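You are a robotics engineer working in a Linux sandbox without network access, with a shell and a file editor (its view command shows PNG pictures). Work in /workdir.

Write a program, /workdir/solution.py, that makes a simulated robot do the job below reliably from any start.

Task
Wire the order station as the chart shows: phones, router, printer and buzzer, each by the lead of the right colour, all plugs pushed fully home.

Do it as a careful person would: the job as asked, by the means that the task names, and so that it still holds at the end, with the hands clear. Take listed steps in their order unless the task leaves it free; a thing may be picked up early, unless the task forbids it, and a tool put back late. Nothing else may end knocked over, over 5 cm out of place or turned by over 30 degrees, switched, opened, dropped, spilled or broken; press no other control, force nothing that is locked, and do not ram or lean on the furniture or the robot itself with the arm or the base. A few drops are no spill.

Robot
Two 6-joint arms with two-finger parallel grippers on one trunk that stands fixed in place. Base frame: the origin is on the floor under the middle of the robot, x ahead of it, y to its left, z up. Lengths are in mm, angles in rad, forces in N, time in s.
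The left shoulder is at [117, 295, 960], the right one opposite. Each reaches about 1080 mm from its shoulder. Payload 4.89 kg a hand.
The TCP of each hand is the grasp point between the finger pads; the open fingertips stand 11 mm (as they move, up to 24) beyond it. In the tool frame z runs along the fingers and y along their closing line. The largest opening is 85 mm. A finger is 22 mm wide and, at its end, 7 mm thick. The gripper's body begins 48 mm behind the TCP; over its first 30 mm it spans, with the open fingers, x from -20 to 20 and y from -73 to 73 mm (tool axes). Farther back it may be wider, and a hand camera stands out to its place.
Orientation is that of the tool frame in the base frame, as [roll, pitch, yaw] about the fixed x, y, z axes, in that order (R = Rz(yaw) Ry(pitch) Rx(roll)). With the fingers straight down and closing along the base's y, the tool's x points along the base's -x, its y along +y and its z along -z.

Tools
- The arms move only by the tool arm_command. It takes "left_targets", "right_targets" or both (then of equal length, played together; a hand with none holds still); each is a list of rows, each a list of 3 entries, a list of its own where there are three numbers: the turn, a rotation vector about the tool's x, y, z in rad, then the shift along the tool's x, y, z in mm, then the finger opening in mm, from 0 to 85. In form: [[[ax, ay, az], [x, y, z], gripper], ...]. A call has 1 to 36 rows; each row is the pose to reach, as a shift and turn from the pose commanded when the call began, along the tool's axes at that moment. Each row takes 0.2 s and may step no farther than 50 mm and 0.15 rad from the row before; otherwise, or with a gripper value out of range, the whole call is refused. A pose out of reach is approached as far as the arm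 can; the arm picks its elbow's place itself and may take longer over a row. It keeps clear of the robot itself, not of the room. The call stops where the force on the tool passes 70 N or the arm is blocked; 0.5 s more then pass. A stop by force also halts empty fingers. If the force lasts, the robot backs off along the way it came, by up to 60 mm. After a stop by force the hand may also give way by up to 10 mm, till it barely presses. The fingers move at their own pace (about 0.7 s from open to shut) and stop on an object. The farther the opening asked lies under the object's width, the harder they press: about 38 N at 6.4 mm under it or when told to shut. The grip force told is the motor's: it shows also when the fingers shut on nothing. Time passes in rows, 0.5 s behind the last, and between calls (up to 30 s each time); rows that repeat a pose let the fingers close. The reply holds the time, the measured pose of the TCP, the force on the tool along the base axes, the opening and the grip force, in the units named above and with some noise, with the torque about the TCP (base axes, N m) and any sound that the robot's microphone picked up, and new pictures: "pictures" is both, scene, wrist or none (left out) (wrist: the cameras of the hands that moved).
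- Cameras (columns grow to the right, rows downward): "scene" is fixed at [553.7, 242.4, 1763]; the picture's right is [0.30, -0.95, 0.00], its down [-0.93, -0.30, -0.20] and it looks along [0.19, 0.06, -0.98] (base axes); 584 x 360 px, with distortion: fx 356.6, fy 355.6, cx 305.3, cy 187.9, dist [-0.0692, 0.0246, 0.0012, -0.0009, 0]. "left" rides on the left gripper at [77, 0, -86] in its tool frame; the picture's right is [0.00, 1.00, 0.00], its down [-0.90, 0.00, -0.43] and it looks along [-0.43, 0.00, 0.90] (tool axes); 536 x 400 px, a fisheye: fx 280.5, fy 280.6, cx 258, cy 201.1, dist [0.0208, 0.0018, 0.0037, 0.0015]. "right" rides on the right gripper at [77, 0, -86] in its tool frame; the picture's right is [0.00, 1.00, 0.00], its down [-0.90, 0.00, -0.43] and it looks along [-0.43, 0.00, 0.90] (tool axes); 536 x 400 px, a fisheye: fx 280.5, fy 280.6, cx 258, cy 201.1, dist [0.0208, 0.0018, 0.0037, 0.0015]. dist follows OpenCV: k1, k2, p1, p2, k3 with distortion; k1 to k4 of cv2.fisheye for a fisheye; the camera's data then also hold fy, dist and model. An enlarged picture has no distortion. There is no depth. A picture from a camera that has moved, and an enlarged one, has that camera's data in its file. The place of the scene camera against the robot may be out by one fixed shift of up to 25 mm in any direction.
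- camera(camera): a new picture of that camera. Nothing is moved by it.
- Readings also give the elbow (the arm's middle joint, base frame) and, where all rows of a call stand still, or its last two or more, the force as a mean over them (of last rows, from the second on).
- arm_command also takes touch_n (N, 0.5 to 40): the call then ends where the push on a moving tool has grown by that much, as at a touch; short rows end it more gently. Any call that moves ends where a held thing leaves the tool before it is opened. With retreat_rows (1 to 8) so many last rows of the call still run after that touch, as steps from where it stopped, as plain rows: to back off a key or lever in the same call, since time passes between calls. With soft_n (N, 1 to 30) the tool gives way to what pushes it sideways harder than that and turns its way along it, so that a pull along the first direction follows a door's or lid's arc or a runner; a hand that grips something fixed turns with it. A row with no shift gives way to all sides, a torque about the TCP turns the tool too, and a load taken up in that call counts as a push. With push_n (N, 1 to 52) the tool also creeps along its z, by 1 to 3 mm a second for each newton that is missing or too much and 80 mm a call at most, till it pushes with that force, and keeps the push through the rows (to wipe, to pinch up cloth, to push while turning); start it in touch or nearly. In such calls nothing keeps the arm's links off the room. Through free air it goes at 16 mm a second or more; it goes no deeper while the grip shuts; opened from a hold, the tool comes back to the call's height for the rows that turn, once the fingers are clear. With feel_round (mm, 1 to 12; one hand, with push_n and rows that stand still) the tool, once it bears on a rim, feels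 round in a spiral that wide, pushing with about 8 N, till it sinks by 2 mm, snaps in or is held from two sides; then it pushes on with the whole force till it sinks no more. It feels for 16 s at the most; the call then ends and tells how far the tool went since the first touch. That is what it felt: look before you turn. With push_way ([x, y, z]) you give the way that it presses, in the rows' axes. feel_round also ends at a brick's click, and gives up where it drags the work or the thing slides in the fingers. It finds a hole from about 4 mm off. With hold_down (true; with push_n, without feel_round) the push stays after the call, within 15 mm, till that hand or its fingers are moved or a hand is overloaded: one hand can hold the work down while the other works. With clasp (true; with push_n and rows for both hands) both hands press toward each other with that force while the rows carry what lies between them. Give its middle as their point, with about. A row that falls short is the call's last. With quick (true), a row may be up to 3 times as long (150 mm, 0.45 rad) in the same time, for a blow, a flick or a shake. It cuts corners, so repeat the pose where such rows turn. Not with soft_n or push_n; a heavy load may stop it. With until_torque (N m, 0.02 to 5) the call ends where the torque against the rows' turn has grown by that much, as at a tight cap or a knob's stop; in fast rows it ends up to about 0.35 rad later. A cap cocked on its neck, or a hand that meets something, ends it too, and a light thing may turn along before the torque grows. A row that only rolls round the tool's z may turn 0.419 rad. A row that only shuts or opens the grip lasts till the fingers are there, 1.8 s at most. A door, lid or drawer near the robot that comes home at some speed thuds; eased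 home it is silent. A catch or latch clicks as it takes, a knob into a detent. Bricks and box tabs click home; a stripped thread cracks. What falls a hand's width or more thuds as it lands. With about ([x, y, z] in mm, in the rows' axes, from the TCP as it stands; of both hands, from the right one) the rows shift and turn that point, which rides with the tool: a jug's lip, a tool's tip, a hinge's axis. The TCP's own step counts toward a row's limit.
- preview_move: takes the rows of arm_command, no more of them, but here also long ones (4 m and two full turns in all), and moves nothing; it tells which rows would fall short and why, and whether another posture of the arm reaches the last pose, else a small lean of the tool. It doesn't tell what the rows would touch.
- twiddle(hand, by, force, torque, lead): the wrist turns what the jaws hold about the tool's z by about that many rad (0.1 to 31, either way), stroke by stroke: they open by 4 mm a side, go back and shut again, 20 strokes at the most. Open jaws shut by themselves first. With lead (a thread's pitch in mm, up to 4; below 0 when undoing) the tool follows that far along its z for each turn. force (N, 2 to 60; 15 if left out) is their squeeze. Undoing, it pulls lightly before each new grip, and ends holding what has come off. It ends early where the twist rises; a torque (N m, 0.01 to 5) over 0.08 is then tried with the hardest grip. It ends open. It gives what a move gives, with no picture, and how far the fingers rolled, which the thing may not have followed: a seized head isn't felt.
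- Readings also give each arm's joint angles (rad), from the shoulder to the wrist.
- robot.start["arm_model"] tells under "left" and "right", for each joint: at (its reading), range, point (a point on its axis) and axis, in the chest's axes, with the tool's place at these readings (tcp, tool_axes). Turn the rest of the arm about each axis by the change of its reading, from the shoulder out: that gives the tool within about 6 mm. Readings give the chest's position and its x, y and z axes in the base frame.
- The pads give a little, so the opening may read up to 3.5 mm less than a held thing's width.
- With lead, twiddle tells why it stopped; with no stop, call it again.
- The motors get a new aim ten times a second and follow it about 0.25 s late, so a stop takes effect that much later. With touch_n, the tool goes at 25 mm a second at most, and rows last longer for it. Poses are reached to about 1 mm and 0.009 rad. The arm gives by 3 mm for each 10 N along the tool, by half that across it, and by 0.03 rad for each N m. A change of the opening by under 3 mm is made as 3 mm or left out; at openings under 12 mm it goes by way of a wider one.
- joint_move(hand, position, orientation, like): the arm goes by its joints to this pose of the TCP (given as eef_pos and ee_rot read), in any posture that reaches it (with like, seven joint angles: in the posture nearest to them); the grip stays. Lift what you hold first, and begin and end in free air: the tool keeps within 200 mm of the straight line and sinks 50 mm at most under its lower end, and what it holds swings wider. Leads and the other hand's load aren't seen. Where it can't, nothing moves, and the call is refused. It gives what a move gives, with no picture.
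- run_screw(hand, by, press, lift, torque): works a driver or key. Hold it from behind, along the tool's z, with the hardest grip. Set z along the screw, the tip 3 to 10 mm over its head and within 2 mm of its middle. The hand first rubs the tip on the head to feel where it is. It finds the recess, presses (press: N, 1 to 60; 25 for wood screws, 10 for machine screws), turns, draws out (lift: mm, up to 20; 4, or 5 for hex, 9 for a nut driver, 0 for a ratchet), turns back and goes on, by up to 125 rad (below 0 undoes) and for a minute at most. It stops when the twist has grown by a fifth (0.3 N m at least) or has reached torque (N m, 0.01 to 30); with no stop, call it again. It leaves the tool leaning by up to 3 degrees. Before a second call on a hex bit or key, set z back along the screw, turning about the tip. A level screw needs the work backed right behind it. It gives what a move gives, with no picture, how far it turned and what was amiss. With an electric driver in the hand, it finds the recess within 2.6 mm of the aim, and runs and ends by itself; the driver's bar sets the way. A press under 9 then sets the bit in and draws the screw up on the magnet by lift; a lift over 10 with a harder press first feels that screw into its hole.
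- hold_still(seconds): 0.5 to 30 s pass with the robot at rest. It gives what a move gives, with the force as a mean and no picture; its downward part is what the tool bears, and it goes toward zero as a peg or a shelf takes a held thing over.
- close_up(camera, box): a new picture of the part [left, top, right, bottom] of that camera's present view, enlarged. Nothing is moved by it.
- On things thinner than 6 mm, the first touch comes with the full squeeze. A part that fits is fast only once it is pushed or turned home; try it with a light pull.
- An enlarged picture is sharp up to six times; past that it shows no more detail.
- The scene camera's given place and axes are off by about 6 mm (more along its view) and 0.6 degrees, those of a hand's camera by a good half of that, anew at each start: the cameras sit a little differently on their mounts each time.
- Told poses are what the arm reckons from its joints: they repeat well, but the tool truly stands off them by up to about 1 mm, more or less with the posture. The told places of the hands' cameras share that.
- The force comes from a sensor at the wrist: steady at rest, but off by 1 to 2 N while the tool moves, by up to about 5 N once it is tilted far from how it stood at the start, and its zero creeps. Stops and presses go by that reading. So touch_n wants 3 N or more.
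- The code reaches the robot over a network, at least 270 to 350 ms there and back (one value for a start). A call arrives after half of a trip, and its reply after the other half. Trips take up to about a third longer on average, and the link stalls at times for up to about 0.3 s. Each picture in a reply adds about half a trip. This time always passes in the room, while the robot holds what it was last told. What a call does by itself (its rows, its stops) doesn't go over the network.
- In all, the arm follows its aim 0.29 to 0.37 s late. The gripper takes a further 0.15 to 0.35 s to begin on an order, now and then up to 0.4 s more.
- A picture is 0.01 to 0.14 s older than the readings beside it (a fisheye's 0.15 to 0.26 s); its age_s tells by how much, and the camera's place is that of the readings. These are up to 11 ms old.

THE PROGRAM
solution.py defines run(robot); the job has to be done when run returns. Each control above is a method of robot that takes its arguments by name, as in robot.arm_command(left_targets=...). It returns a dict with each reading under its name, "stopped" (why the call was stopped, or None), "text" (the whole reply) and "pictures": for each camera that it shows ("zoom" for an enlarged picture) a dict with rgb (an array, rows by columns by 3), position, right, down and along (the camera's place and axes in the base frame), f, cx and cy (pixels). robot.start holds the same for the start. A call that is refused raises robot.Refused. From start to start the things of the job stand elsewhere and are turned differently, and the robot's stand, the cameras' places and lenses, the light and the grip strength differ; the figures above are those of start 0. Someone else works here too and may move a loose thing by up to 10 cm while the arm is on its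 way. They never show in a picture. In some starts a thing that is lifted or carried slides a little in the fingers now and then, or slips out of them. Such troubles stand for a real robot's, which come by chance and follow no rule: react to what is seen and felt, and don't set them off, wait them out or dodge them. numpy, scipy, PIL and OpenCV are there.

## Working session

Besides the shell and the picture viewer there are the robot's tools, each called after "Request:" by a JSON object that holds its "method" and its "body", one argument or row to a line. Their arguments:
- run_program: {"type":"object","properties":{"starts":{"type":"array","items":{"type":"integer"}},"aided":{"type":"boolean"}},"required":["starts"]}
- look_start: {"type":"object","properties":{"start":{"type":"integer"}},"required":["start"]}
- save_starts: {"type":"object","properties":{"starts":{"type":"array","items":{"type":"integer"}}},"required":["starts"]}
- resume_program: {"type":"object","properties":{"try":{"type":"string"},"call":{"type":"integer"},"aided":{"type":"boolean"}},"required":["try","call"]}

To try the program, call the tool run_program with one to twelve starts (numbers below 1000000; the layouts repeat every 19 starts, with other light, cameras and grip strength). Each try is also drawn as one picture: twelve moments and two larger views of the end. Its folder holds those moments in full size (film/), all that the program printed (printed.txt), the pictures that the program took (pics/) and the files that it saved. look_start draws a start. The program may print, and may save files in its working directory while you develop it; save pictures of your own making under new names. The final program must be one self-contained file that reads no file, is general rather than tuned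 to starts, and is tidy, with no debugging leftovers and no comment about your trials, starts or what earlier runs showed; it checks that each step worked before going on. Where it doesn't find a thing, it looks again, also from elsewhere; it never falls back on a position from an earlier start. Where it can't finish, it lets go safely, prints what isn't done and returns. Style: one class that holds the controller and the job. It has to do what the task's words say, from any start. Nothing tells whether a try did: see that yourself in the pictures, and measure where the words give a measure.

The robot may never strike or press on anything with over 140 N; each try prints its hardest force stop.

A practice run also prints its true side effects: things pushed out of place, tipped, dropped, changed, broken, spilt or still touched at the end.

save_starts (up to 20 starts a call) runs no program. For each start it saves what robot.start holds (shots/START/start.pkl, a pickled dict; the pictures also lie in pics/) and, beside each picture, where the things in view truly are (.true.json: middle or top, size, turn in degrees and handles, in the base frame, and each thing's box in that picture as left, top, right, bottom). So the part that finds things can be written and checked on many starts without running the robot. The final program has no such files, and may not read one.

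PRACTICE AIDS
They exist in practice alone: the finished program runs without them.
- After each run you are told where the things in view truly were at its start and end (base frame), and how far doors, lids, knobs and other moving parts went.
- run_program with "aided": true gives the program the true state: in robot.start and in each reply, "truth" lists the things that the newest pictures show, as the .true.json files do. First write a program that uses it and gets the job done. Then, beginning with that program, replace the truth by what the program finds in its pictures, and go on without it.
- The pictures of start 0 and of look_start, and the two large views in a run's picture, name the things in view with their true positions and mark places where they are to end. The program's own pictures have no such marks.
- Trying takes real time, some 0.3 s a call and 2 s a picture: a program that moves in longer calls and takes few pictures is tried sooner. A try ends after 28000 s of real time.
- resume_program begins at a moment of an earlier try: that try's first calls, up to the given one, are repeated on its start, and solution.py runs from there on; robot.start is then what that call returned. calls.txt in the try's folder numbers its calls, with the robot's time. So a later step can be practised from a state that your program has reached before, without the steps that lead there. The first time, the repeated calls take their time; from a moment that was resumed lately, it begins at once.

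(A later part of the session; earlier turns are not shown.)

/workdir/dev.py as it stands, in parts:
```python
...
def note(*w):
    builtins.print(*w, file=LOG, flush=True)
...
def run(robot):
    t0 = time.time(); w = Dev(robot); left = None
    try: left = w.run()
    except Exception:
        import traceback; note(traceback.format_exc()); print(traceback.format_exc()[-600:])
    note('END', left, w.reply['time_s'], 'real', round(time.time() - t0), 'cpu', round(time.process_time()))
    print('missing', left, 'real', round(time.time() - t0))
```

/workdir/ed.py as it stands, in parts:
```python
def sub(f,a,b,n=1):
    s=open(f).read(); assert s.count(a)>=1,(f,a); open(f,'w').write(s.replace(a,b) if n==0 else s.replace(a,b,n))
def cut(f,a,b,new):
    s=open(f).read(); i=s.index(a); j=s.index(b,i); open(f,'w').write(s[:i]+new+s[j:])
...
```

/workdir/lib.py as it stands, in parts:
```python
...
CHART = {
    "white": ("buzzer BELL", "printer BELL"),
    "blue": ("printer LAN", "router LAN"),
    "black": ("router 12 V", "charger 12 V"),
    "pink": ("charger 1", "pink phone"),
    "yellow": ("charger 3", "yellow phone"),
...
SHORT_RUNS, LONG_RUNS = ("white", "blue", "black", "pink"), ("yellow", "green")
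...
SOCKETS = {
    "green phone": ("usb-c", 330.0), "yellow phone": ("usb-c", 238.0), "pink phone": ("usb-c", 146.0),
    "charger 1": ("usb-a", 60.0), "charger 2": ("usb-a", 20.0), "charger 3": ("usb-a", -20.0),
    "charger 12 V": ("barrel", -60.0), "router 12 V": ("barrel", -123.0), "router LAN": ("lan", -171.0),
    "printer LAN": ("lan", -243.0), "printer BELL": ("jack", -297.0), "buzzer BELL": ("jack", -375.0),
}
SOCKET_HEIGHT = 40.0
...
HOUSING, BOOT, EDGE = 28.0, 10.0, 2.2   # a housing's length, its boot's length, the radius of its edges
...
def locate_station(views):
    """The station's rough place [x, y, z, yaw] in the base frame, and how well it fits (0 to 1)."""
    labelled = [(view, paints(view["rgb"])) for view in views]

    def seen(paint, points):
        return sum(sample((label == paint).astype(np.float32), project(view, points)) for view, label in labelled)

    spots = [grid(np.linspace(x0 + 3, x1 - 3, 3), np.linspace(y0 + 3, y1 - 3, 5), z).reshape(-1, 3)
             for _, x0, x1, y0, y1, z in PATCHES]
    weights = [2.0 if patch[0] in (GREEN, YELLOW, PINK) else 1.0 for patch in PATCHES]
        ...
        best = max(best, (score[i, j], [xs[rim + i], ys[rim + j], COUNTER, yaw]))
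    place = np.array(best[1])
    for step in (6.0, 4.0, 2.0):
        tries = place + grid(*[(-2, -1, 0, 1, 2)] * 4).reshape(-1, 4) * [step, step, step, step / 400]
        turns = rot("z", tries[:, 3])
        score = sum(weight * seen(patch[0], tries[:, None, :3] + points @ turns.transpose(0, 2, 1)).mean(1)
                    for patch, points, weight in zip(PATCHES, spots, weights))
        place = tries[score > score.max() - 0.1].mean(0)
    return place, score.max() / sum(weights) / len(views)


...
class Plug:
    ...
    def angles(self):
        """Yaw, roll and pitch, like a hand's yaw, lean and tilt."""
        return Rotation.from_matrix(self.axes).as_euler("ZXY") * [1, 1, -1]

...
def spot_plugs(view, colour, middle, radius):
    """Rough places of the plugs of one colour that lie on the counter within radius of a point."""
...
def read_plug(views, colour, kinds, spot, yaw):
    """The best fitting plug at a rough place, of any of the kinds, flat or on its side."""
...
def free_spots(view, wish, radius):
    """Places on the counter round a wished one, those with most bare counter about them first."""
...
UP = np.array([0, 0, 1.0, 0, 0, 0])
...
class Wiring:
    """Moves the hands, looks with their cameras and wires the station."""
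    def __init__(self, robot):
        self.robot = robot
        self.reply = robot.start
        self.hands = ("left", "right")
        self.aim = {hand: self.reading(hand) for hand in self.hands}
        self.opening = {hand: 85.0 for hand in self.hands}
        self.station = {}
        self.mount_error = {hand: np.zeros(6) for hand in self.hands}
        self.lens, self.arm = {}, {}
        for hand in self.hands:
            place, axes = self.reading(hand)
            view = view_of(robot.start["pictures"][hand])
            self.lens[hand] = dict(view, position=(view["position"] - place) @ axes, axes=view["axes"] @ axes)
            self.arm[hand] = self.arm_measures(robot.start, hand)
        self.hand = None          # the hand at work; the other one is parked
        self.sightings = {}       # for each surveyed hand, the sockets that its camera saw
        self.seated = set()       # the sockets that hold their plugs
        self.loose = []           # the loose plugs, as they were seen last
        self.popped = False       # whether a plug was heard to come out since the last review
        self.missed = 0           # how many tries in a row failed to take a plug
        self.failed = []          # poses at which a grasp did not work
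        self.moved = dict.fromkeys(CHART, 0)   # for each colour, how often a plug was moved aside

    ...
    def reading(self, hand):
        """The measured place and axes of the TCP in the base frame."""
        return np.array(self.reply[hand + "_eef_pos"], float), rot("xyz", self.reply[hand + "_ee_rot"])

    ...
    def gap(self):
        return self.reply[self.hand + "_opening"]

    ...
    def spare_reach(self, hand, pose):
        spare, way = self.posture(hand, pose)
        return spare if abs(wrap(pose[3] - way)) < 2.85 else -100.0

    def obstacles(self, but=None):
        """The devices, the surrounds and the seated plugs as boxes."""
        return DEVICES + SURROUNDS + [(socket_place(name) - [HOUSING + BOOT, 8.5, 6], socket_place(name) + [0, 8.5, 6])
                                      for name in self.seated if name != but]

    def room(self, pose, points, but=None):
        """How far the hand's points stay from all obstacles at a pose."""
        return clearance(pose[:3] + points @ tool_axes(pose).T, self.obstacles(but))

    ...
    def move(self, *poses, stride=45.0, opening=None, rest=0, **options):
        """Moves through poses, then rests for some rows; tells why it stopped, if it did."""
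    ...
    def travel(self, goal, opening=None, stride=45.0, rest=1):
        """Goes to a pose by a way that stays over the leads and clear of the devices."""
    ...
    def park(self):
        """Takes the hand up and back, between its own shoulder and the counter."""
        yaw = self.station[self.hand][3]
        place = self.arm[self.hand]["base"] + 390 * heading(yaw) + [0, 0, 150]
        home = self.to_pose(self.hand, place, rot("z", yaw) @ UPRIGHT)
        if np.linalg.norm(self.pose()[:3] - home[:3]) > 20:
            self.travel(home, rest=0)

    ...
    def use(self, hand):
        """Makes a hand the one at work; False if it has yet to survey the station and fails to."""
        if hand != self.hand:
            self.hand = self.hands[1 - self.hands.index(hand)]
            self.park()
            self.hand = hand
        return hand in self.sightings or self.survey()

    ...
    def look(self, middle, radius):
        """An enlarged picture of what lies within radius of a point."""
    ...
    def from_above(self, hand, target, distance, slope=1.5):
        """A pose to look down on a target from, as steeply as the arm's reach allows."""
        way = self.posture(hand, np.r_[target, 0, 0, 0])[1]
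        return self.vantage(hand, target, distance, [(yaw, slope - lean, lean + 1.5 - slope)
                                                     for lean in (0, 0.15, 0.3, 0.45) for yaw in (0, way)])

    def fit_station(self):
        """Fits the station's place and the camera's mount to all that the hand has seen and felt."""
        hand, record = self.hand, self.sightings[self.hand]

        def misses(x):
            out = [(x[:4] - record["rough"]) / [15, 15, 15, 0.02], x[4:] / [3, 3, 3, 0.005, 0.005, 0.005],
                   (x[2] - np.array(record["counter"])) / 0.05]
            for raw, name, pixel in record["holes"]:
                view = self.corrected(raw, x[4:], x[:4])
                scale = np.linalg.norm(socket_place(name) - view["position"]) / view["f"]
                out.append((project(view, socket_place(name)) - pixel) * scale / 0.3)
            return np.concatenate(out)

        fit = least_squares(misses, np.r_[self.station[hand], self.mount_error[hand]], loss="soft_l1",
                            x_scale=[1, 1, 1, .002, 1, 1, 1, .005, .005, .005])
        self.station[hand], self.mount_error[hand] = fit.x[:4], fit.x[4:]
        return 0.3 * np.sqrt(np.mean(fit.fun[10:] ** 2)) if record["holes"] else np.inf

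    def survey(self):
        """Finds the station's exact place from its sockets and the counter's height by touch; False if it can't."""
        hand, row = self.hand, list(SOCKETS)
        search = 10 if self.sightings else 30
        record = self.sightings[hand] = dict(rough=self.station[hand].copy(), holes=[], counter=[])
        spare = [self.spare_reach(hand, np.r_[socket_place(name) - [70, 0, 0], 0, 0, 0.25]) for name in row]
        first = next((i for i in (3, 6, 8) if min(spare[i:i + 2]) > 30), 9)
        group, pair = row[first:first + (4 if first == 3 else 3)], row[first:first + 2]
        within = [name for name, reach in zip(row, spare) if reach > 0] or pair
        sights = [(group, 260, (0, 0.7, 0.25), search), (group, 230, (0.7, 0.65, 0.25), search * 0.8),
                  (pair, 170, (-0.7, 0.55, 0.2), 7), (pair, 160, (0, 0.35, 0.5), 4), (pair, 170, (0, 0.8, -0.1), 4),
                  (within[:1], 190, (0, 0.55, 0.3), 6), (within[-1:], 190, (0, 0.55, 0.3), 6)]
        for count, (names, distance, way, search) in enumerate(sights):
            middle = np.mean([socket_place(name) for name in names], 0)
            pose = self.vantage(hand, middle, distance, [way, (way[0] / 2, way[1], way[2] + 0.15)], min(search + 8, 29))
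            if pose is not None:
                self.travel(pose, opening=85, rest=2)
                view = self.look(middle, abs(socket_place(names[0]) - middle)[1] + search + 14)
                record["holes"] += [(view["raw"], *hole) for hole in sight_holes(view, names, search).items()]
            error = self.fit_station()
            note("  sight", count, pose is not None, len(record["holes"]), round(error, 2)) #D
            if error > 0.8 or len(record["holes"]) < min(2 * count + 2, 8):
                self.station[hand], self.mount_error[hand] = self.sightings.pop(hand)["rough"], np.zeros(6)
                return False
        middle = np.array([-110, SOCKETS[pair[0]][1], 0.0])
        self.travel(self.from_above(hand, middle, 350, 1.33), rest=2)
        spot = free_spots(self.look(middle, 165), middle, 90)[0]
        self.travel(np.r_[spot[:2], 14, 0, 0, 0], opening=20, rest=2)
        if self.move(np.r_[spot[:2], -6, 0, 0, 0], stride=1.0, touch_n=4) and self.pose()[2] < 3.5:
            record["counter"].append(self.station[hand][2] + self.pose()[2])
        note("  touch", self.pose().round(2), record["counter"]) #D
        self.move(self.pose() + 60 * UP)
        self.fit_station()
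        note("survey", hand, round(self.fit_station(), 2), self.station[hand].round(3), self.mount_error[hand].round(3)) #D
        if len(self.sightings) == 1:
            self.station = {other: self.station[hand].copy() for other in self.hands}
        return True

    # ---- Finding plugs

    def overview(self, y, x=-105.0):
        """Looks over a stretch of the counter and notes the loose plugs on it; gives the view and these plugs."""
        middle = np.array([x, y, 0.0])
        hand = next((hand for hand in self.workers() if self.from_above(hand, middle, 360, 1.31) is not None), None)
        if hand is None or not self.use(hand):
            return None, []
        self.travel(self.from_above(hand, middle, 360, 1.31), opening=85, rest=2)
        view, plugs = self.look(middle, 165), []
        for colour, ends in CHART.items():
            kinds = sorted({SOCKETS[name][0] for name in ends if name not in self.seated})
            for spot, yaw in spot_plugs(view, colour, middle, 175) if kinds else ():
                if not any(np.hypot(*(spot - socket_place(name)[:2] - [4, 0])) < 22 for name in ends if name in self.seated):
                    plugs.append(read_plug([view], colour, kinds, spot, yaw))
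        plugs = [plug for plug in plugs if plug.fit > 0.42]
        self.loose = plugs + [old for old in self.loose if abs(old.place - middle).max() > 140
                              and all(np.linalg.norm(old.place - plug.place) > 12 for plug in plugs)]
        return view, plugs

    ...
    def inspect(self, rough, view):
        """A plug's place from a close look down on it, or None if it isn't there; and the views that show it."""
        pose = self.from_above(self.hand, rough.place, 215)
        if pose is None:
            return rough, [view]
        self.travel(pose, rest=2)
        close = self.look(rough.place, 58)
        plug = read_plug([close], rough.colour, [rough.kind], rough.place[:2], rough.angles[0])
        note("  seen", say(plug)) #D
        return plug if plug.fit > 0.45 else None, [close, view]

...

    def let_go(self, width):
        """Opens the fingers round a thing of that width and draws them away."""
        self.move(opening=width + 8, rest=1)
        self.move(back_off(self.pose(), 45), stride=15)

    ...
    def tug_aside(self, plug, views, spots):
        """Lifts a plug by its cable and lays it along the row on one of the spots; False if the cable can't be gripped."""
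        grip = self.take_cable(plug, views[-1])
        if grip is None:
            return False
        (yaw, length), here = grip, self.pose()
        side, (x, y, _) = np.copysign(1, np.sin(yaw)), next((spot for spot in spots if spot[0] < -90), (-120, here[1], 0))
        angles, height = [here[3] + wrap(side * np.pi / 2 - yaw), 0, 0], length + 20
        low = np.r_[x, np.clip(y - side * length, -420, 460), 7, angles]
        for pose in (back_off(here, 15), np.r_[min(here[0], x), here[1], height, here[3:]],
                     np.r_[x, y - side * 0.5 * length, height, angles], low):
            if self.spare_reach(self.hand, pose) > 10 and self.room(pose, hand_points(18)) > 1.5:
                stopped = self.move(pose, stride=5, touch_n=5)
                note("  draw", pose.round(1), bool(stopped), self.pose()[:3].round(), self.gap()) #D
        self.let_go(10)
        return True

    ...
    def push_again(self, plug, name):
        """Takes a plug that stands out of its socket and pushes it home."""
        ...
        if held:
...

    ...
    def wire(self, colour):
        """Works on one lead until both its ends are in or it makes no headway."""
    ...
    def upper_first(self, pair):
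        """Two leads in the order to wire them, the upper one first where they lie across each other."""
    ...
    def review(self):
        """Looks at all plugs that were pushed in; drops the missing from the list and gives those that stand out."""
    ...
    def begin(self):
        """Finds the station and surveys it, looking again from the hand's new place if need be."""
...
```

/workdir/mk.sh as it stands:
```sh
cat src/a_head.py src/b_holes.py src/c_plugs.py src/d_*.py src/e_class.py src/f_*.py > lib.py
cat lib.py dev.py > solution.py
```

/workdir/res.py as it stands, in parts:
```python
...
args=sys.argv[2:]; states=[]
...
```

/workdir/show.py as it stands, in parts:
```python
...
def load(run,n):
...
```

```bash
cd /workdir && sed -n 290,570p src/f_job.py
```

```text
        return True

    def ease(self, plug, views, keep_off=(0, 0)):
        """Moves a plug to a handier place, outside a stretch of the row; False if there is no way to."""
        spots = better_spots(views[-1], plug)
        spots = spots[(spots[:, 1] < keep_off[0]) | (spots[:, 1] > keep_off[1])]
        means = [self.slide_aside, self.push_aside, self.slide_aside, self.lift_aside, self.tug_aside]
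        if plug.on_side:
            means = [self.lift_aside, self.push_aside, self.lift_aside, self.tug_aside, self.slide_aside]
        first = self.moved[plug.colour] % len(means)
        self.moved[plug.colour] += 1
        return any(mean(plug, views, spots) for mean in dict.fromkeys(means[first:] + means[:first]))

    # ---- Plugging in

    def must_cross(self, colour, y, to):
        """Whether a plug has to pass over other, wired leads on its way to the right."""
        return any(to < SOCKETS[name][1] < y for name in self.seated if name not in CHART[colour])

    def swing(self, held, start, end, yaw=0.0):
        """Raises a held plug high over a place in the row, which draws its lead from under others, and down at another."""
        goal = holding(held, np.array([-65, end, SOCKET_HEIGHT + 68]))
        for height, y in itertools.product((370, 320, 260, 200), (min(start, 440), min(start, 300))):
            top = np.r_[-95, y, height, goal[3:] + [yaw, 0, 0]]
            if self.spare_reach(self.hand, top) > 15:
                span = 0.65 * (y - goal[1])
                over = np.r_[-95, y - span, np.sqrt(max(height ** 2 - span ** 2, 130 ** 2)), top[3:]]
                note("  high", top[:3].round(), over[:3].round()) #D
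                self.move(back_off(self.pose(), 60 * (self.pose()[2] < 100)), top, over, goal, stride=30)
                return

    def hoist(self, held, name):
        """Hoists a held plug till its whole lead hangs, and lays the other end down to the left of a socket."""
        y, points = SOCKETS[name][1], hand_points(held.size[0])
        tops = [np.r_[-100, min(y + 350, 430) - less, height, yaw, 0, tilt] for height in (540, 490, 440)
                for less in (0, 60) for yaw in (-1.3, -0.8, -0.3) for tilt in (0.3, 0.7, 1.1)]
        top = next((top for top in tops if self.spare_reach(self.hand, top) > 15 and self.room(top, points) > 28), None)
        note("  hoist", top) #D
        if top is not None:
            self.move(self.pose() + [-20, 0, 70, 0, 0, 0], top, stride=20, rest=10)
            self.swing(held, top[1] - 110, min(y, top[1] - 340), -1.2)

    def check_grip(self, held):
        """A held plug as the camera now shows it; None where it has gone."""
        if not self.has(held):
            return None
        guess = in_room(held, self.pose())
        view = self.look(guess.place - 3 * guess.axes[:, 0], 32)
        plug = fit_plug([view], guess, (2, 1, 0.6, 0.12, 0.03, 0.008))
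        if plug.fit < 0.5:
            plug = max(plug, fit_plug([view], guess, (5, 1, 3, 0.15, 0.2, 0.008), 7.0), key=lambda plug: plug.fit)
        note("  held", say(plug), "moved", (plug.place - guess.place).round(1), np.degrees(plug.angles - guess.angles).round(1)) #D
        return in_hand(plug, self.pose()) if plug.fit > 0.25 else held

    def press(self, held, aim, force):
        """Pushes a held plug along a socket's axis with a force; gives how deep its tip went and if it clicked."""
        stopped = self.move(holding(held, aim + [KINDS[held.kind]["pin"][0] + 14, 0, 0]), stride=1.5, touch_n=force)
        clicked = "snap" in self.reply["text"]
        if not stopped:
            self.move(self.pose(), rest=1)
        note("  press", force, bool(stopped), clicked, (in_room(held, self.pose()).tip - aim).round(1), self.force().round(1)) #D
        return in_room(held, self.pose()).tip[0], clicked

    def plug_in(self, held, name):
        """Pushes a held plug home in a socket and lets go; False if it slips, or won't go in and is laid down."""
        hole, length = socket_place(name), KINDS[held.kind]["pin"][0]
        if self.has(held):
            self.travel(holding(held, hole + [-65, 0, 18]), stride=25, rest=2)
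        held = self.check_grip(held)
        if held is None:
            return False
        self.move(holding(held, hole + [-35, 0, 0]), holding(held, hole + [-19, 0, 0]), stride=12, rest=2)
        hole = find_holes(self.look(hole, 16), [name], 3, 0.5)[0].get(name, hole)
        note("  hole", name, (hole - socket_place(name)).round(2)) #D
        offsets = [(0, 0), (0, -1.3), (0, 1.3), (1.2, 0), (-1.2, 0)]
        for count in range(len(offsets)):
            aim = hole + [0, *offsets[count]]
            self.move(holding(held, aim - [3, 0, 0]), stride=8, rest=2)
            depth, clicked = self.press(held, aim, 24)
            if clicked and self.has(held):
                depth, _ = self.press(held, aim, 16)
                if depth > length - 3:
                    self.let_go(held.size[0])
                    self.seated.add(name)
                    self.moved[held.colour] = 0
                    return True
            if count == 0 and 0.9 < abs(depth - 0.7) < 5:
                # The front stopped the tip off its reckoned place: the plug sits elsewhere along the line of sight.
                offsets.insert(1, (0, np.clip(0.7 - depth, -3.5, 3.5)))
            self.move(holding(held, aim - [22, 0, 0]), stride=4, rest=2)
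            held = self.check_grip(held)
            if held is None:
                return False
        wish = np.array([-120, hole[1], 0])
        self.move(holding(held, hole + [-60, 0, 10]), holding(held, hole + [-50, 0, 110]), stride=25, rest=2)
        self.lay_down(held, free_spots(self.look(wish, 110), wish, 50))
        return False

    def take_seated(self, plug):
        """Grips a plug that sits in a socket; gives it as the hand has it, or None with the hand open and clear."""
        pose = np.r_[plug.place - [5, 0, plug.size[1] / 2 - 2], 0, 0, 0.25]
        self.travel(back_off(pose, 45), opening=plug.size[0] + 12, rest=2)
        if not self.move(pose, stride=5, rest=1, touch_n=7):
            self.move(opening=0, rest=1)
            held = squared(in_hand(plug, self.pose()))
            note("  regrip", self.gap(), self.force().round(1)) #D
            if self.has(held):
                return held
        self.let_go(plug.size[0])
        return None

    def push_again(self, plug, name):
        """Takes a plug that stands out of its socket and pushes it home."""
        held = self.take_seated(replace(plug, place=socket_place(name) * [0, 1, 1] + plug.place * [1, 0, 0], axes=np.eye(3)))
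        if held:
            if self.press(held, socket_place(name), 24)[1]:
                self.press(held, socket_place(name), 16)
            self.let_go(held.size[0])

    def lay_anew(self, colour):
        """Unplugs a half wired lead, hoists it, lays its other end on the open counter and plugs it in again."""
        name = next((name for name in CHART[colour] if name in self.seated), None)
        held = name and self.take_seated(seated_plug(colour, name))
        if not held:
            return False
        stopped = self.move(self.pose() - [30, 0, 0, 0, 0, 0], stride=2, touch_n=35)
        note("  unplug", bool(stopped), self.pose().round(1), self.gap(), self.reply["text"][-60:].replace("\n", " ")) #D
        if stopped or not self.has(held):
            self.let_go(held.size[0])
            return False
        self.seated.remove(name)
        self.popped = False
        self.hoist(held, name)
        self.plug_in(held, name)
        return True

    # ---- The job

    def next_ends(self, colour, found):
        """The loose plugs of a lead with their views and sockets, in the order that leaves the lead uncrossed."""
        ends = [name for name in CHART[colour] if name not in self.seated]
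        if len(found) < 2:
            return [(plug, view, next(name for name in ends if SOCKETS[name][0] == plug.kind)) for plug, view in found]
        (a, _), (b, _) = found
        if SOCKETS[ends[0]][0] != SOCKETS[ends[1]][0]:
            if a.kind == b.kind:
                return self.next_ends(colour, found[:1])
            swap = a.kind != SOCKETS[ends[0]][0]
        else:
            swap = np.cross(a.axes[:, 0] + b.axes[:, 0], a.place - b.place)[2] + 0.2 * (a.place - b.place)[1] > 0
        right, left = found[::-1] if swap else found
        pairs = [(*right, ends[0]), (*left, ends[1])]
        return pairs[::-1] if SOCKETS[ends[1]][1] > right[0].place[1] + 40 else pairs

    def clear_before(self, name, colour):
        """Moves another lead's plug from under a socket; False if none is in the way that can be moved."""
        y = SOCKETS[name][1]

        def in_the_way(plugs):
            return [plug for plug in plugs if plug.colour != colour and self.moved[plug.colour] < 4
                    and plug.place[0] > -72 and abs(plug.place[1] - y) < 34]

        if in_the_way(self.loose):
            view, plugs = self.overview(y + 40)
            for rough in in_the_way(plugs):
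                note("  in the way", rough.colour, say(rough)) #D
                plug, views = self.inspect(rough, view)
                if plug and self.ease(plug, views, (y - 45, y + 45)):
                    return True
        return False

    def secure(self, rough, view, y):
        """Draws a lead's other plug away along the row where the slack could pull it off the counter."""
        if rough.place[0] > -170 or rough.place[1] > y + 310 or self.moved[rough.colour] > 1:
            return False
        note("  secure", say(rough)) #D
        plug, views = self.inspect(rough, view)
        return bool(plug) and self.ease(plug, views, (-np.inf, min(y + 335, plug.place[1] + 80)))

    def work_on(self, rough, view, name, others):
        """Plugs one end in, or else makes that easier; False if neither works."""
        colour, y = rough.colour, SOCKETS[name][1]
        if self.clear_before(name, colour) or \
                self.must_cross(colour, rough.place[1], y) and any(self.secure(*other, y) for other in others):
            return True
        plug, views = self.inspect(rough, view)
        if plug is None:
            return False
        grasp = None if plug.on_side else self.best_grasp(plug, views, name)
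        if (grasp is None or grasp.cost > 2.5 + self.moved[colour] or self.missed > 1) and self.ease(plug, views):
            self.missed = 0
            return True
        held = grasp and self.take(plug, views, grasp, name)
        self.missed = 0 if held else self.missed + bool(grasp)
        if held and held.on_side:
            self.moved[colour] += 1
            self.lay_down(held, better_spots(view, plug))
        elif held:
            ends = [SOCKETS[end][1] for end in CHART[colour] if end in self.seated] + [other.place[1] for other, _ in others]
            if self.must_cross(colour, plug.place[1], y):
                self.swing(held, (ends + [plug.place[1]])[0] + 20, y)
            return self.plug_in(held, name)
        return bool(grasp)

    def wire(self, colour):
        """Works on one lead until both its ends are in or it makes no headway."""
        idle = 0
        for _ in range(14):
            if self.popped:
                self.review()
            if self.seated.issuperset(CHART[colour]) or idle > 2:
                return
            found = self.find(colour, 70 * (idle % 2))
            note(colour, round(self.reply["time_s"]), [say(plug) for plug, _ in found]) #D
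            if not any(self.work_on(plug, view, name, [other for other in found if other[0] is not plug])
                       for plug, view, name in self.next_ends(colour, found)):
                idle += 1
            if (idle == 2 or self.moved[colour] > 5) and self.lay_anew(colour):
                idle = 0

    def upper_first(self, pair):
        """Two leads in the order to wire them, the upper one first where they lie across each other."""
        known = [plug.place[1] for plug in self.loose if plug.colour in pair]
        if not known or any(self.seated.intersection(CHART[colour]) for colour in pair):
            return pair
        view, plugs = self.overview(np.clip(max(known) - 130, 0, 330))
        under = {colour for colour, rival in (pair, pair[::-1]) for plug in plugs
                 if plug.colour == colour and covered_length(view, plug, rival) > 60}
        note("  shares", under) #D
        return sorted(pair, key=lambda colour: colour in under)

    def review(self):
        """Looks at all plugs that were pushed in; drops the missing from the list and gives those that stand out."""
        seen, self.popped = {}, False
        for y in (-270, -30, 240):
            view, _ = self.overview(y)
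            for colour, name in ((colour, name) for colour, ends in CHART.items() for name in ends):
                if view and name in self.seated and abs(SOCKETS[name][1] - y) < 125:
                    guess = seated_plug(colour, name)
                    fits = [fit_plug([view], guess.shifted(np.array([out, 0, 0, 0, 0, 0])), (4, 1.5, 0.3, 0.03, 0.03, 0.15), 4.0)
                            for out in (0, -7)]
                    seen[name] = max(fits + [seen.get(name, guess)], key=lambda plug: plug.fit)
        note("review", [(name, (plug.place - socket_place(name) + [14, 0, 0]).round(1)[:2].tolist(), round(plug.fit, 2)) for name, plug in seen.items()]) #D
        self.seated -= {name for name, plug in seen.items() if plug.fit < 0.2}
        seen = {name: plug for name, plug in seen.items() if name in self.seated}
        usual = np.median([plug.place[0] for plug in seen.values()] + [-HOUSING / 2])
        return {name: plug for name, plug in seen.items() if plug.place[0] < usual - 2.4}

    def begin(self):
        """Finds the station and surveys it, looking again from the hand's new place if need be."""
        views = [view_of(picture) for picture in self.robot.start["pictures"].values()]
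        for _ in range(3):
            place, _ = locate_station(views)
            self.station = {hand: place.copy() for hand in self.hands}
            charger = np.r_[socket_place("charger 2"), 0, 0, 0.25]
            if self.use(max(self.workers(), key=lambda hand: self.spare_reach(hand, charger))):
                return True
            self.travel(np.array([-200.0, 0, 300, 0, 0, 0]), rest=2)
            views = [view_of(self.robot.camera(camera=name)["pictures"][name]) for name in ("scene", self.hand)]
        return False

    def run(self):
        """Does the job and gives the sockets that are left without a plug fully home."""
        if not self.begin():
            return list(SOCKETS)
        for y in (300, 20):
            self.overview(y)
        for rounds_left in (3, 2, 1, 0):
            for colour in SHORT_RUNS:
                self.wire(colour)
            for colour in self.upper_first(LONG_RUNS):
                self.wire(colour)
            standing_out = self.review()
            if not standing_out and len(self.seated) == len(SOCKETS) and not self.popped:
                break
            for name, plug in standing_out.items() if rounds_left else ():
                self.push_again(plug, name)
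        self.park()
        return [name for name in SOCKETS if name not in self.seated or name in standing_out]
```

```bash
cd /workdir && sh mk.sh && ls runs | tail -8 && cat ov.py && cat show.py && cat lg2.py && python3 ov.py 022_start73
```

```text
018_start69
018_start72
018_start73
018_start75
019_start69
020_start60
021_start69
022_start73
import glob,pickle,sys
print([(int(f[-7:-4]),int(v['middle'][1])) for f in sorted(glob.glob(f'/workdir/runs/{sys.argv[1]}/v*.pkl')) if (v:=pickle.load(open(f,'rb')))['radius']==165])
import sys
from viz import *
def load(run,n):
    v=pickle.load(open(f'runs/{run}/v{n:03d}.pkl','rb')); v['rgb']=cv2.imdecode(v['jpg'],1)[...,::-1].copy(); v['paints']=paints(v['rgb']); v['fingers']=hand_mask(v); return v
if __name__=='__main__':
    cols,scale=int(sys.argv[1]),float(sys.argv[2]); ims=[];lab=[]
    for a in sys.argv[3:]:
        if 'start' in a: run=a; continue
        v=load(run,int(a)); ims.append((255*(v['rgb'][...,::-1]/255.)**0.75).astype(np.uint8)); lab.append(run.split('start')[1]+':'+a)
    mont(ims,cols,'v/a.png',scale,lab)
"""lg2.py RUN [from-view] [to-view]: one line per step, plain successes shortened"""
import sys,re,subprocess
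run=sys.argv[1]; a=int(sys.argv[2]) if len(sys.argv)>2 else 0; b=int(sys.argv[3]) if len(sys.argv)>3 else 9999
t=open(f'runs/{run}/log.txt').read()
t=re.sub(r"np\.float64|array|[()',]","",t); t=re.sub(r" +"," ",t).replace('[ ','[').replace(' ]',']')
def rnd(s): return re.sub(r'-?\d+\.\d*',lambda m:str(round(float(m[0]))),s)
def plugs(s): return ' '.join(f"{k}{'S' if sd else ''}({rnd(p).replace(' ',',')};{rnd(an).split()[0]}°{f[1:]})" for k,sd,p,an,f in re.findall(r'(usb-a|usb-c|lan|jack|barrel)( SIDE)? \[(.*?)\] \[(.*?)\] (-?\d\.\d+)',s))
n=0; out=''
for l in t.split('\n'):
    m=re.match(r'((?:\[\d+\])*)(.*)',l)
    if m[1]: n=int(re.findall(r'\d+',m[1])[-1])
    l=m[2].strip(); w=l.split()
    if not w or not a<=n<=b: continue
    if w[0] in 'white blue black pink yellow green'.split(): out+=f'\n{n} {w[0][:3]} {plugs(l)}'
    elif w[0]=='seen' and float(w[-1])<0.6: out+=' seen:'+plugs(l)
    elif w[0]=='grasp': out+=' G'+('' if w[2]!='None' else 'L')+(re.search(r'(\d+\.\d+) (left|right)',l)[1] if re.search('left|right',l) else '-')
    elif w[0]=='hover' and (float(w[-1])<0.7): out+=' hov:'+plugs(l)
    elif w[0]=='down' and w[1]=='True': out+=' STOP'+rnd(' '.join(w[2:5]))
    elif w[0]=='grip': out+=' g' if abs(float(w[1])-float(w[2]))<0.8 and abs(float(w[-1][:-1]))<9 else f' GRIP{w[1]}/{w[2]}f{rnd(w[-1][:-1])}'
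    elif w[0]=='held':
        mv=[float(x) for x in re.findall(r'-?\d+\.\d*',l.split('moved')[1])]; f=float(l.split('moved')[0].split()[-1])
        if max(map(abs,mv[:3]))>2 or max(map(abs,mv[3:]))>5 or f<0.5: out+=f' held{f}'+rnd(l.split('moved')[1]).replace(' ',',')
    elif w[0]=='press':
        if w[1]=='24': out+=' OK' if w[3]=='True' else ' NO'+w[4]+']'
        elif w[3]=='True': out+=' click2'
    elif w[0]=='slide': out+=f" slide({w[1]},{w[2]})>{rnd(w[4])[1:]},{rnd(w[5])}"+('' if 'True' in l else ' MISS')+(' z'+w[-1][:-1] if abs(float(w[-1][:-1]))>2 else '')
    elif w[0]=='push': out+=f" push({w[1]},{w[2]})>{rnd(w[4])[1:]},{rnd(w[5])}"+(' z'+w[-1][:-1] if 'True' in l else '')
    elif w[0]=='pushed' and 'True' in l: out+=' pushstop'
    elif w[0]=='cable': out+=f' cable{rnd(w[1])}c{w[2]}'
    elif w[0]=='pinch': out+=' p'+w[1]
    elif w[0]=='draw' and 'True' in l: out+=' drawstop'
    elif w[0]=='lay': out+=' lay'+rnd(' '.join(w[1:3]))+']'
    elif w[0] in('in','secure'): out+=' '+(w[3] if w[0]=='in' else 'sec')+':'+plugs(l)
    elif w[0] in('high','hoist','regrip','drawout'): out+=' '+w[0]
    elif w[0]=='shares': out+='\n'+l
    elif w[0]=='unplug': out+=' unplug'+w[1]
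    elif w[0]=='review': out+=f'\n{n} review '+' '.join(f'{k}:{x},{y}/{f}' for k,x,y,f in re.findall(r'(\w+ \w+(?: V)?) \[(\S+) (\S+)\] (-?[\d.]+)',l) if float(f)<0.4 or float(x)<-1 or abs(float(y))>1.5)
    elif w[0] in('SHORT','END','STOPPED','Traceback'): out+='\n'+l[:150]
print(out)
[(1, 109), (2, 329), (7, 250), (8, 321), (13, 349)]
```

```bash
cd /workdir && python3 show.py 1 1.3 022_start73 13 && cat > t_g.py <<'E'
from show import *
v=load('022_start73',13)
for spot,yaw in spot_plugs(v,'green',v['middle'],175):
    for k in ('usb-a','usb-c'):
        p=read_plug([v],'green',[k],spot,yaw); print(spot,round(yaw,2),k,p.on_side,p.place.round(1),np.degrees(p.angles).round(),round(p.fit,2))
E
python3 t_g.py; tail -15 runs/022_start73/log.txt; cat e6.py
```

```text
[-95.75 353.38] 1.4 usb-a True [-95.9 352.9   8.4] [80. -3.  4.] 0.74
[-95.75 353.38] 1.4 usb-c False [-94.8 353.1   4.3] [79. -3.  0.] 0.7
[-52.57 344.84] 1.4 usb-a False [-51.9 344.8   4.9] [79. -1.  0.] 0.66
[-52.57 344.84] 1.4 usb-c False [-52.7 345.1   4.5] [82.  0. -1.] 0.6
  high [-95. 258. 370.] [-95.  77. 323.]
[11]  held usb-a [-87.4 -21.3  59.3] [-0. -0. -1.] 0.80 moved [ 1.8 -1.1  0. ] [ 0.  -0.2 -1.1]
[12]  hole charger 3 [0.   0.05 0.05]
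  press 24 True True [ 9.3 -0.3 -0.5] [-4.  -1.   0.9]
  press 16 True False [ 9.3 -0.2 -0.5] [-0.9 -1.  -0.7]
[13]Traceback (most recent call last):
  File "solution.py", line 1481, in run
    try: experiment(w)
         ~~~~~~~~~~^^^
  File "solution.py", line 1489, in experiment
    plug,view,name=next(e for e in w.next_ends(c,found) if 'phone' in e[2])
                   ~~~~^^^^^^^^^^^^^^^^^^^^^^^^^^^^^^^^^^^^^^^^^^^^^^^^^^^^
StopIteration

END ['charger 2', 'green phone'] 500.5 real 219
def experiment(w):
    w.opening[w.hand]=85
    for c in ('yellow','green'):
        found=w.find(c,0)
        plug,view,name=next(e for e in w.next_ends(c,found) if 'phone' in e[2])
        plug,views=w.inspect(plug,view)
        held=w.take(plug,views,w.best_grasp(plug,views,name),name)
        w.hoist(held,name); w.plug_in(held,name)
        w.overview(250)
        w.wire(c)
    w.review()
```

View /workdir/v/a.png

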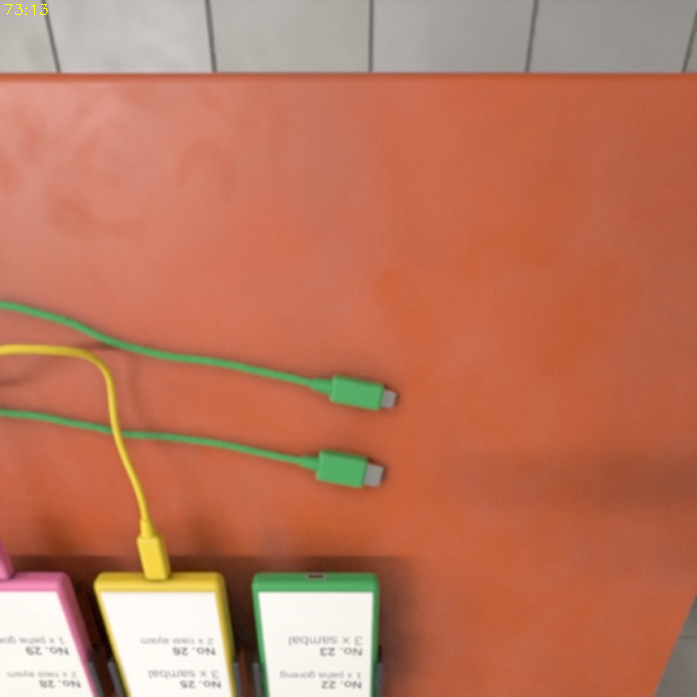

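```bash
cd /workdir && cat > t_k.py <<'E'
from show import *
import glob,sys
from multiprocessing import Pool
def one(f):
    run=f.split('/')[1]; n=int(f[-7:-4])
    raw=pickle.load(open(f,'rb'))
    if raw['radius']!=58: return None
    v=load(run,n); out=[]
    for c in ('pink','yellow','green'):
        for spot,yaw in spot_plugs(v,c,v['middle'],12):
            if np.hypot(*(spot-v['middle'][:2]))<8:
                ps=[read_plug([v],c,[k],spot,yaw) for k in ('usb-a','usb-c')]
                ps.sort(key=lambda p:-p.fit)
                out.append((round(ps[0].fit-ps[1].fit,2),run[4:],n,c,ps[0].kind,ps[0].on_side,round(ps[0].fit,2),ps[1].on_side))
    return out
if __name__=='__main__':
    r=[x for o in Pool(4).map(one,sorted(glob.glob('runs/018_*/v*.pkl'))) if o for x in o]
    r.sort(); print(len(r)); 
    for x in r[:14]: print(*x)
    print(np.percentile([x[0] for x in r],[10,25,50,75]))
E
nproc; time python3 t_k.py
```

```text
2
112
0.01 start69 207 green usb-c True 0.37 True
0.11 start69 93 green usb-c False 0.46 False
0.11 start69 95 green usb-c False 0.46 False
0.16 start69 128 green usb-c False 0.51 True
0.17 start69 102 green usb-c False 0.69 True
0.17 start69 137 green usb-c False 0.51 True
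0.17 start69 155 green usb-c False 0.51 True
0.17 start69 173 green usb-c False 0.51 True
0.18 start69 119 green usb-c False 0.5 True
0.2 start58 44 pink usb-c False 0.89 True
0.2 start68 69 green usb-c False 0.93 True
0.2 start69 146 green usb-c False 0.56 True
0.2 start69 164 green usb-c False 0.55 True
0.21 start58 60 green usb-c False 0.92 True
[0.2  0.25 0.33 0.53]
real	0m25.618s
user	0m49.017s
sys	0m0.981s
```

```bash
cd /workdir && rm -rf src_v4 && cp -r src src_v4 && cat ed.py && grep -n "Refused" *.py | head -5; python3 -c "import pyflakes" ; python3 -c "import pylint"; cat res.py
```

```text
def sub(f,a,b,n=1):
    s=open(f).read(); assert s.count(a)>=1,(f,a); open(f,'w').write(s.replace(a,b) if n==0 else s.replace(a,b,n))
def cut(f,a,b,new):
    s=open(f).read(); i=s.index(a); j=s.index(b,i); open(f,'w').write(s[:i]+new+s[j:])
A,B,C,D,E,F=('src/'+n+'.py' for n in ('a_head','b_holes','c_plugs','d_maps','e_class','f_job'))
"""res.py RUN VIEW exp.py : builds solution.py that resumes just after that view, with the state of then."""
import sys,pickle,types,base64,subprocess,re
subprocess.run(['sh','mk.sh'])
from viz import *
def state(run,n):
    s=int(run.split('start')[1].split('_')[0]); v=pickle.load(open(f'runs/{run}/v{n:03d}.pkl','rb'))
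    if 'lens' in v: lens,arm=v['lens'],v['arm']
    else:
        w=Wiring(types.SimpleNamespace(start=pickle.load(open(f'shots/{s}/start.pkl','rb')))); lens,arm=w.lens,w.arm
    lens={h:{k:x for k,x in l.items() if k!='rgb'} for h,l in lens.items()}
    calls=[l.split()[0] for l in open(f'runs/{run}/calls.txt') if 'close_up' in l]
    off=v.get('offset',0)
    return dict(lens=lens,arm=arm,station=v['station'],mount_error=v['mount_error'],seated=v['seated'],hand=v['hand'],offset=off+n),calls[off+n-1]
def plain(x):
    if isinstance(x,dict): return '{'+','.join(f'{k!r}:{plain(v)}' for k,v in x.items())+'}'
    if isinstance(x,np.ndarray): return f'np.array({x.tolist()!r})'
    if isinstance(x,np.generic): return repr(x.item())
    return repr(x)
args=sys.argv[2:]; states=[]
for run,n in zip(args[::2],args[1::2]):
    st,call=state(run,int(n)); t=pickle.load(open(f'runs/{run}/v{int(n):03d}.pkl','rb'))['time']; print(run,'call',call,'time',t); states.append((t,st))
open('solution.py','a').write('\nSTATES=['+','.join(f'({t},{plain(s)})' for t,s in states)+']\n'+'''
def run(robot):
    w=Dev.__new__(Dev); w.robot=robot; w.hands=("left","right"); w.reply=robot.hold_still(seconds=0.5)
    w.__dict__.update(min(STATES,key=lambda s:abs(s[0]+1.2-w.reply['time_s']))[1])
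    for l in w.lens.values(): l['rgb']=np.zeros((400,536,3),np.uint8)
    w.aim={h:w.reading(h) for h in w.hands}; w.opening={h:(0.0 if w.reply[h+'_finger_force']>15 else w.reply[h+'_opening'].__round__()) for h in w.hands}
    w.opening={h:min(o,85) for h,o in w.opening.items()}
    w.sightings={w.hand:{}}; w.loose=[]; w.views=[]; w.failed=[]; w.moved=dict.fromkeys(CHART,0); w.popped=False; w.missed=0
    t0=time.time()
    try: experiment(w)
    except Exception:
        import traceback; note(traceback.format_exc()); print(traceback.format_exc()[-600:])
    note('END',sorted(set(SOCKETS)-w.seated),w.reply['time_s'],'real',round(time.time()-t0))
'''+open(sys.argv[1]).read())Traceback (most recent call last):
  File "<string>", line 1, in <module>
    import pyflakes
ModuleNotFoundError: No module named 'pyflakes'
Traceback (most recent call last):
  File "<string>", line 1, in <module>
    import pylint
ModuleNotFoundError: No module named 'pylint'
```

```bash
cd /workdir && cat > p2.py <<'E'
from ed import *
# kinds: joint reading in the overview, the close look decides
sub(F,'''    def overview(self, y, x=-105.0):''','''    def open_ends(self, colour):
        """The sockets that still wait for a plug of a lead."""
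        return [name for name in CHART[colour] if name not in self.seated]

    def open_kinds(self, colour):
        return sorted({SOCKETS[name][0] for name in self.open_ends(colour)})

    def overview(self, y, x=-105.0):''')
sub(F,'''            kinds = sorted({SOCKETS[name][0] for name in ends if name not in self.seated})
''','''            kinds = self.open_kinds(colour)
''')
sub(F,'''        ends = [name for name in CHART[colour] if name not in self.seated]
        known =''','''        ends = self.open_ends(colour)
        known =''')
sub(F,'''plug = read_plug([close], rough.colour, [rough.kind], rough.place[:2], rough.angles[0])''',
 '''plug = read_plug([close], rough.colour, self.open_kinds(rough.colour), rough.place[:2], rough.angles[0])''')
cut(F,'''        ends = [name for name in CHART[colour] if name not in self.seated]
        if len(found) < 2:''','''        else:
            swap = np.cross''','''        ends = self.open_ends(colour)
        if len(found) < 2:
            return [(plug, view, self.socket_for(plug)) for plug, view in found]
        (a, _), (b, _) = found
        if len(self.open_kinds(colour)) == 2:
            fits = [[read_plug([view], colour, [SOCKETS[name][0]], plug.place[:2], plug.angles[0]).fit for name in ends]
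                    for plug, view in found]
            swap = fits[0][1] + fits[1][0] > fits[0][0] + fits[1][1]
''')
sub(F,'''    def next_ends(self, colour, found):''','''    def socket_for(self, plug):
        return next(name for name in self.open_ends(plug.colour) if SOCKETS[name][0] == plug.kind)

    def next_ends(self, colour, found):''')
sub(F,'''        if plug is None:
            return False
        grasp = None if plug.on_side''','''        if plug is None:
            return False
        if plug.kind != SOCKETS[name][0]:   # the close look tells the kinds apart better
            name = self.socket_for(plug)
            y = SOCKETS[name][1]
        grasp = None if plug.on_side''')
sub(F,'''            if self.seated.issuperset(CHART[colour]) or idle > 2:''','''            if not self.open_ends(colour) or idle > 2:''')
sub(F,'''any(self.seated.intersection(CHART[colour]) for colour in pair)''','''any(len(self.open_ends(colour)) < 2 for colour in pair)''')
# unused parameters
sub(E,'def obstacles(self, but=None):','def obstacles(self):')
sub(E,'for name in self.seated if name != but]','for name in self.seated]')
sub(E,'def room(self, pose, points, but=None):','def room(self, pose, points):')
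sub(E,'self.obstacles(but))','self.obstacles())')
sub(A,'''in the base frame, and how well it fits (0 to 1)."""''','''in the base frame."""''')
sub(A,'return place, score.max() / sum(weights) / len(views)','return place')
sub(F,'''                stopped = self.move(pose, stride=5, touch_n=5)
                note("  draw", pose.round(1), bool(stopped),''','''                self.move(pose, stride=5, touch_n=5)
                note("  draw", pose.round(1), bool(self.reply["stopped"]),''')
# the survey counts only once it is through
sub(E,'''        self.sightings = {}       # for each surveyed hand, the sockets that its camera saw
        self.seated = set()       # the sockets that hold their plugs
''','''        self.surveyed = set()     # the hands that know the station's exact place
        self.seated = set()       # the sockets that hold their plugs
        self.standing_out = {}    # of these, the ones whose plugs were last seen short of home
''')
sub(E,'return hand in self.sightings or self.survey()','return hand in self.surveyed or self.survey()')
sub(E,'''    def fit_station(self):
        """Fits the station's place and the camera's mount to all that the hand has seen and felt."""
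        hand, record = self.hand, self.sightings[self.hand]
''','''    def fit_station(self, record):
        """Fits the station's place and the camera's mount to what the hand has seen and felt; gives the misfit."""
        hand = self.hand
''')
sub(E,'search = 10 if self.sightings else 30','search = 10 if self.surveyed else 30')
sub(E,'record = self.sightings[hand] = dict(','record = dict(')
sub(E,'error = self.fit_station()','error = self.fit_station(record)')
sub(E,'self.sightings.pop(hand)["rough"]','record["rough"]')
cut(E,'''        middle = np.array([-110, SOCKETS[pair[0]][1], 0.0])''','''            self.station = {other''','''        record["counter"] = self.feel_counter(np.array([-110, SOCKETS[pair[0]][1], 0.0]))
        self.fit_station(record)
        note("survey", hand, round(self.fit_station(record), 2), self.station[hand].round(3), self.mount_error[hand].round(3)) #D
        if not self.surveyed:
''')
sub(E,'''for other in self.hands}
        return True''','''for other in self.hands}
        self.surveyed.add(hand)
        return True''')
sub(E,'''    def survey(self):''','''    def feel_counter(self, near):
        """Touches a bare spot of the counter near a place; gives a list of the heights felt, in the base frame."""
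        pose = self.from_above(self.hand, near, 350, 1.33)
        if pose is None:
            return []
        self.travel(pose, rest=2)
        spot = free_spots(self.look(near, 165), near, 90)[0]
        self.travel(np.r_[spot[:2], 14, 0, 0, 0], opening=20, rest=2)
        touched = self.move(np.r_[spot[:2], -6, 0, 0, 0], stride=1.0, touch_n=4)
        height = self.pose()[2]
        note("  touch", self.pose().round(2)) #D
        self.move(self.pose() + 60 * UP)
        return [self.station[self.hand][2] + height] if touched and height < 3.5 else []

    def survey(self):''')
sub(F,'''    def let_go(self, width):''','''    def set_down(self):
        """Lowers whatever the shut fingers hold onto the counter, unless a socket has it, and lets go."""
        if self.hand is None or self.opening[self.hand] > 0:
            return
        x, y, z = self.pose()[:3]
        if z > (SOCKET_HEIGHT + 20 if x > -HOUSING else 15):
            self.travel(np.array([-120, y, 60, 0, 0, 0.2]), stride=25)
            self.move(self.pose() - 56 * UP, stride=5, touch_n=5)
        self.let_go(self.gap())

    def let_go(self, width):''')
sub(F,'''drops the missing from the list and gives those that stand out."""''','''drops the missing from the list and notes those that stand out."""''')
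sub(F,'''        return {name: plug for name, plug in seen.items() if plug.place[0] < usual - 2.4}''','''        self.standing_out = {name: plug for name, plug in seen.items() if plug.place[0] < usual - 2.4}''')
sub(F,'''            place, _ = locate_station(views)''','''            place = locate_station(views)''')
sub(F,'''self.spare_reach(hand, charger))):
                return True''','''self.spare_reach(hand, charger))):
                for y in (300, 20):
                    self.overview(y)
                return True''')
s=open(F).read(); s=s[:s.index('    def run(self):')]+'''    def go_round(self):
        """Pushes home what stands out, wires what is loose and looks it all over; True if the job is then done."""
        for name, plug in self.standing_out.items():
            self.push_again(plug, name)
        for colour in SHORT_RUNS:
            self.wire(colour)
        for colour in self.upper_first(LONG_RUNS):
            self.wire(colour)
        self.review()
        return not self.unfinished() and not self.popped

    def unfinished(self):
        """The sockets without a plug fully home."""
        return [name for name in SOCKETS if name not in self.seated or name in self.standing_out]

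    def run(self):
        """Does the job, in several rounds if need be, takes the hand clear and says what is left undone."""
        for _ in range(4):
            try:
                if not (self.surveyed or self.begin()) or self.go_round():
                    break
            except (self.robot.Refused, LookupError, ValueError) as error:
                note(__import__("traceback").format_exc()) #D
                print(f"A step was broken off: {error}")
                self.set_down()
        if self.hand:
            self.park()
        left = self.unfinished()
        print("Not done: no plug is fully home in " + ", ".join(left) if left else "All twelve plugs are home.")
'''
open(F,'w').write(s)
sub('res.py',"w.sightings={w.hand:{}};","w.surveyed={w.hand}; w.standing_out={};")
sub('dev.py',"try: left = w.run()","try: w.run(); left = w.unfinished()")
sub('dev.py',"    print('missing', left, 'real', round(time.time() - t0))","")
E
python3 p2.py && sh mk.sh && python3 -m py_compile solution.py && grep -n "sightings" lib.py
cat > fin.sh <<'E'
sh mk.sh
{ grep -v '#D$' lib.py; printf '\n\ndef run(robot):\n    Wiring(robot).run()\n'; } > final.py
cp final.py solution.py
E
cat > lint.py <<'E'
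import ast,sys,re
src=open(sys.argv[1]).read(); tree=ast.parse(src)
for f in ast.walk(tree):
    if isinstance(f,ast.FunctionDef):
        loads={n.id for n in ast.walk(f) if isinstance(n,ast.Name) and isinstance(n.ctx,ast.Load)}
        stores={n.id for n in ast.walk(f) if isinstance(n,ast.Name) and isinstance(n.ctx,ast.Store)}|{a.arg for a in f.args.args}
        un=stores-loads-{'_','self'}
        if un: print(f.name,'unused',un)
        if len(re.findall(r'\b'+f.name+r'\b',src))<2: print('never called',f.name)
for n in tree.body:
    if isinstance(n,ast.Assign):
        for t in ast.walk(n):
            if isinstance(t,ast.Name) and isinstance(t.ctx,ast.Store) and len(re.findall(r'\b'+t.id+r'\b',src))<2: print('const unused',t.id)
print('long',[(i+1,len(l)) for i,l in enumerate(src.split('\n')) if len(l)>125], 'lines',src.count('\n'))
E
sh fin.sh; python3 lint.py final.py; sh mk.sh
```

```text
never called rays
never called __init__
push_aside unused {'views'}
slide_aside unused {'views'}
long [(426, 132), (1112, 129), (1113, 127), (1142, 128), (1404, 129)] lines 1458
```

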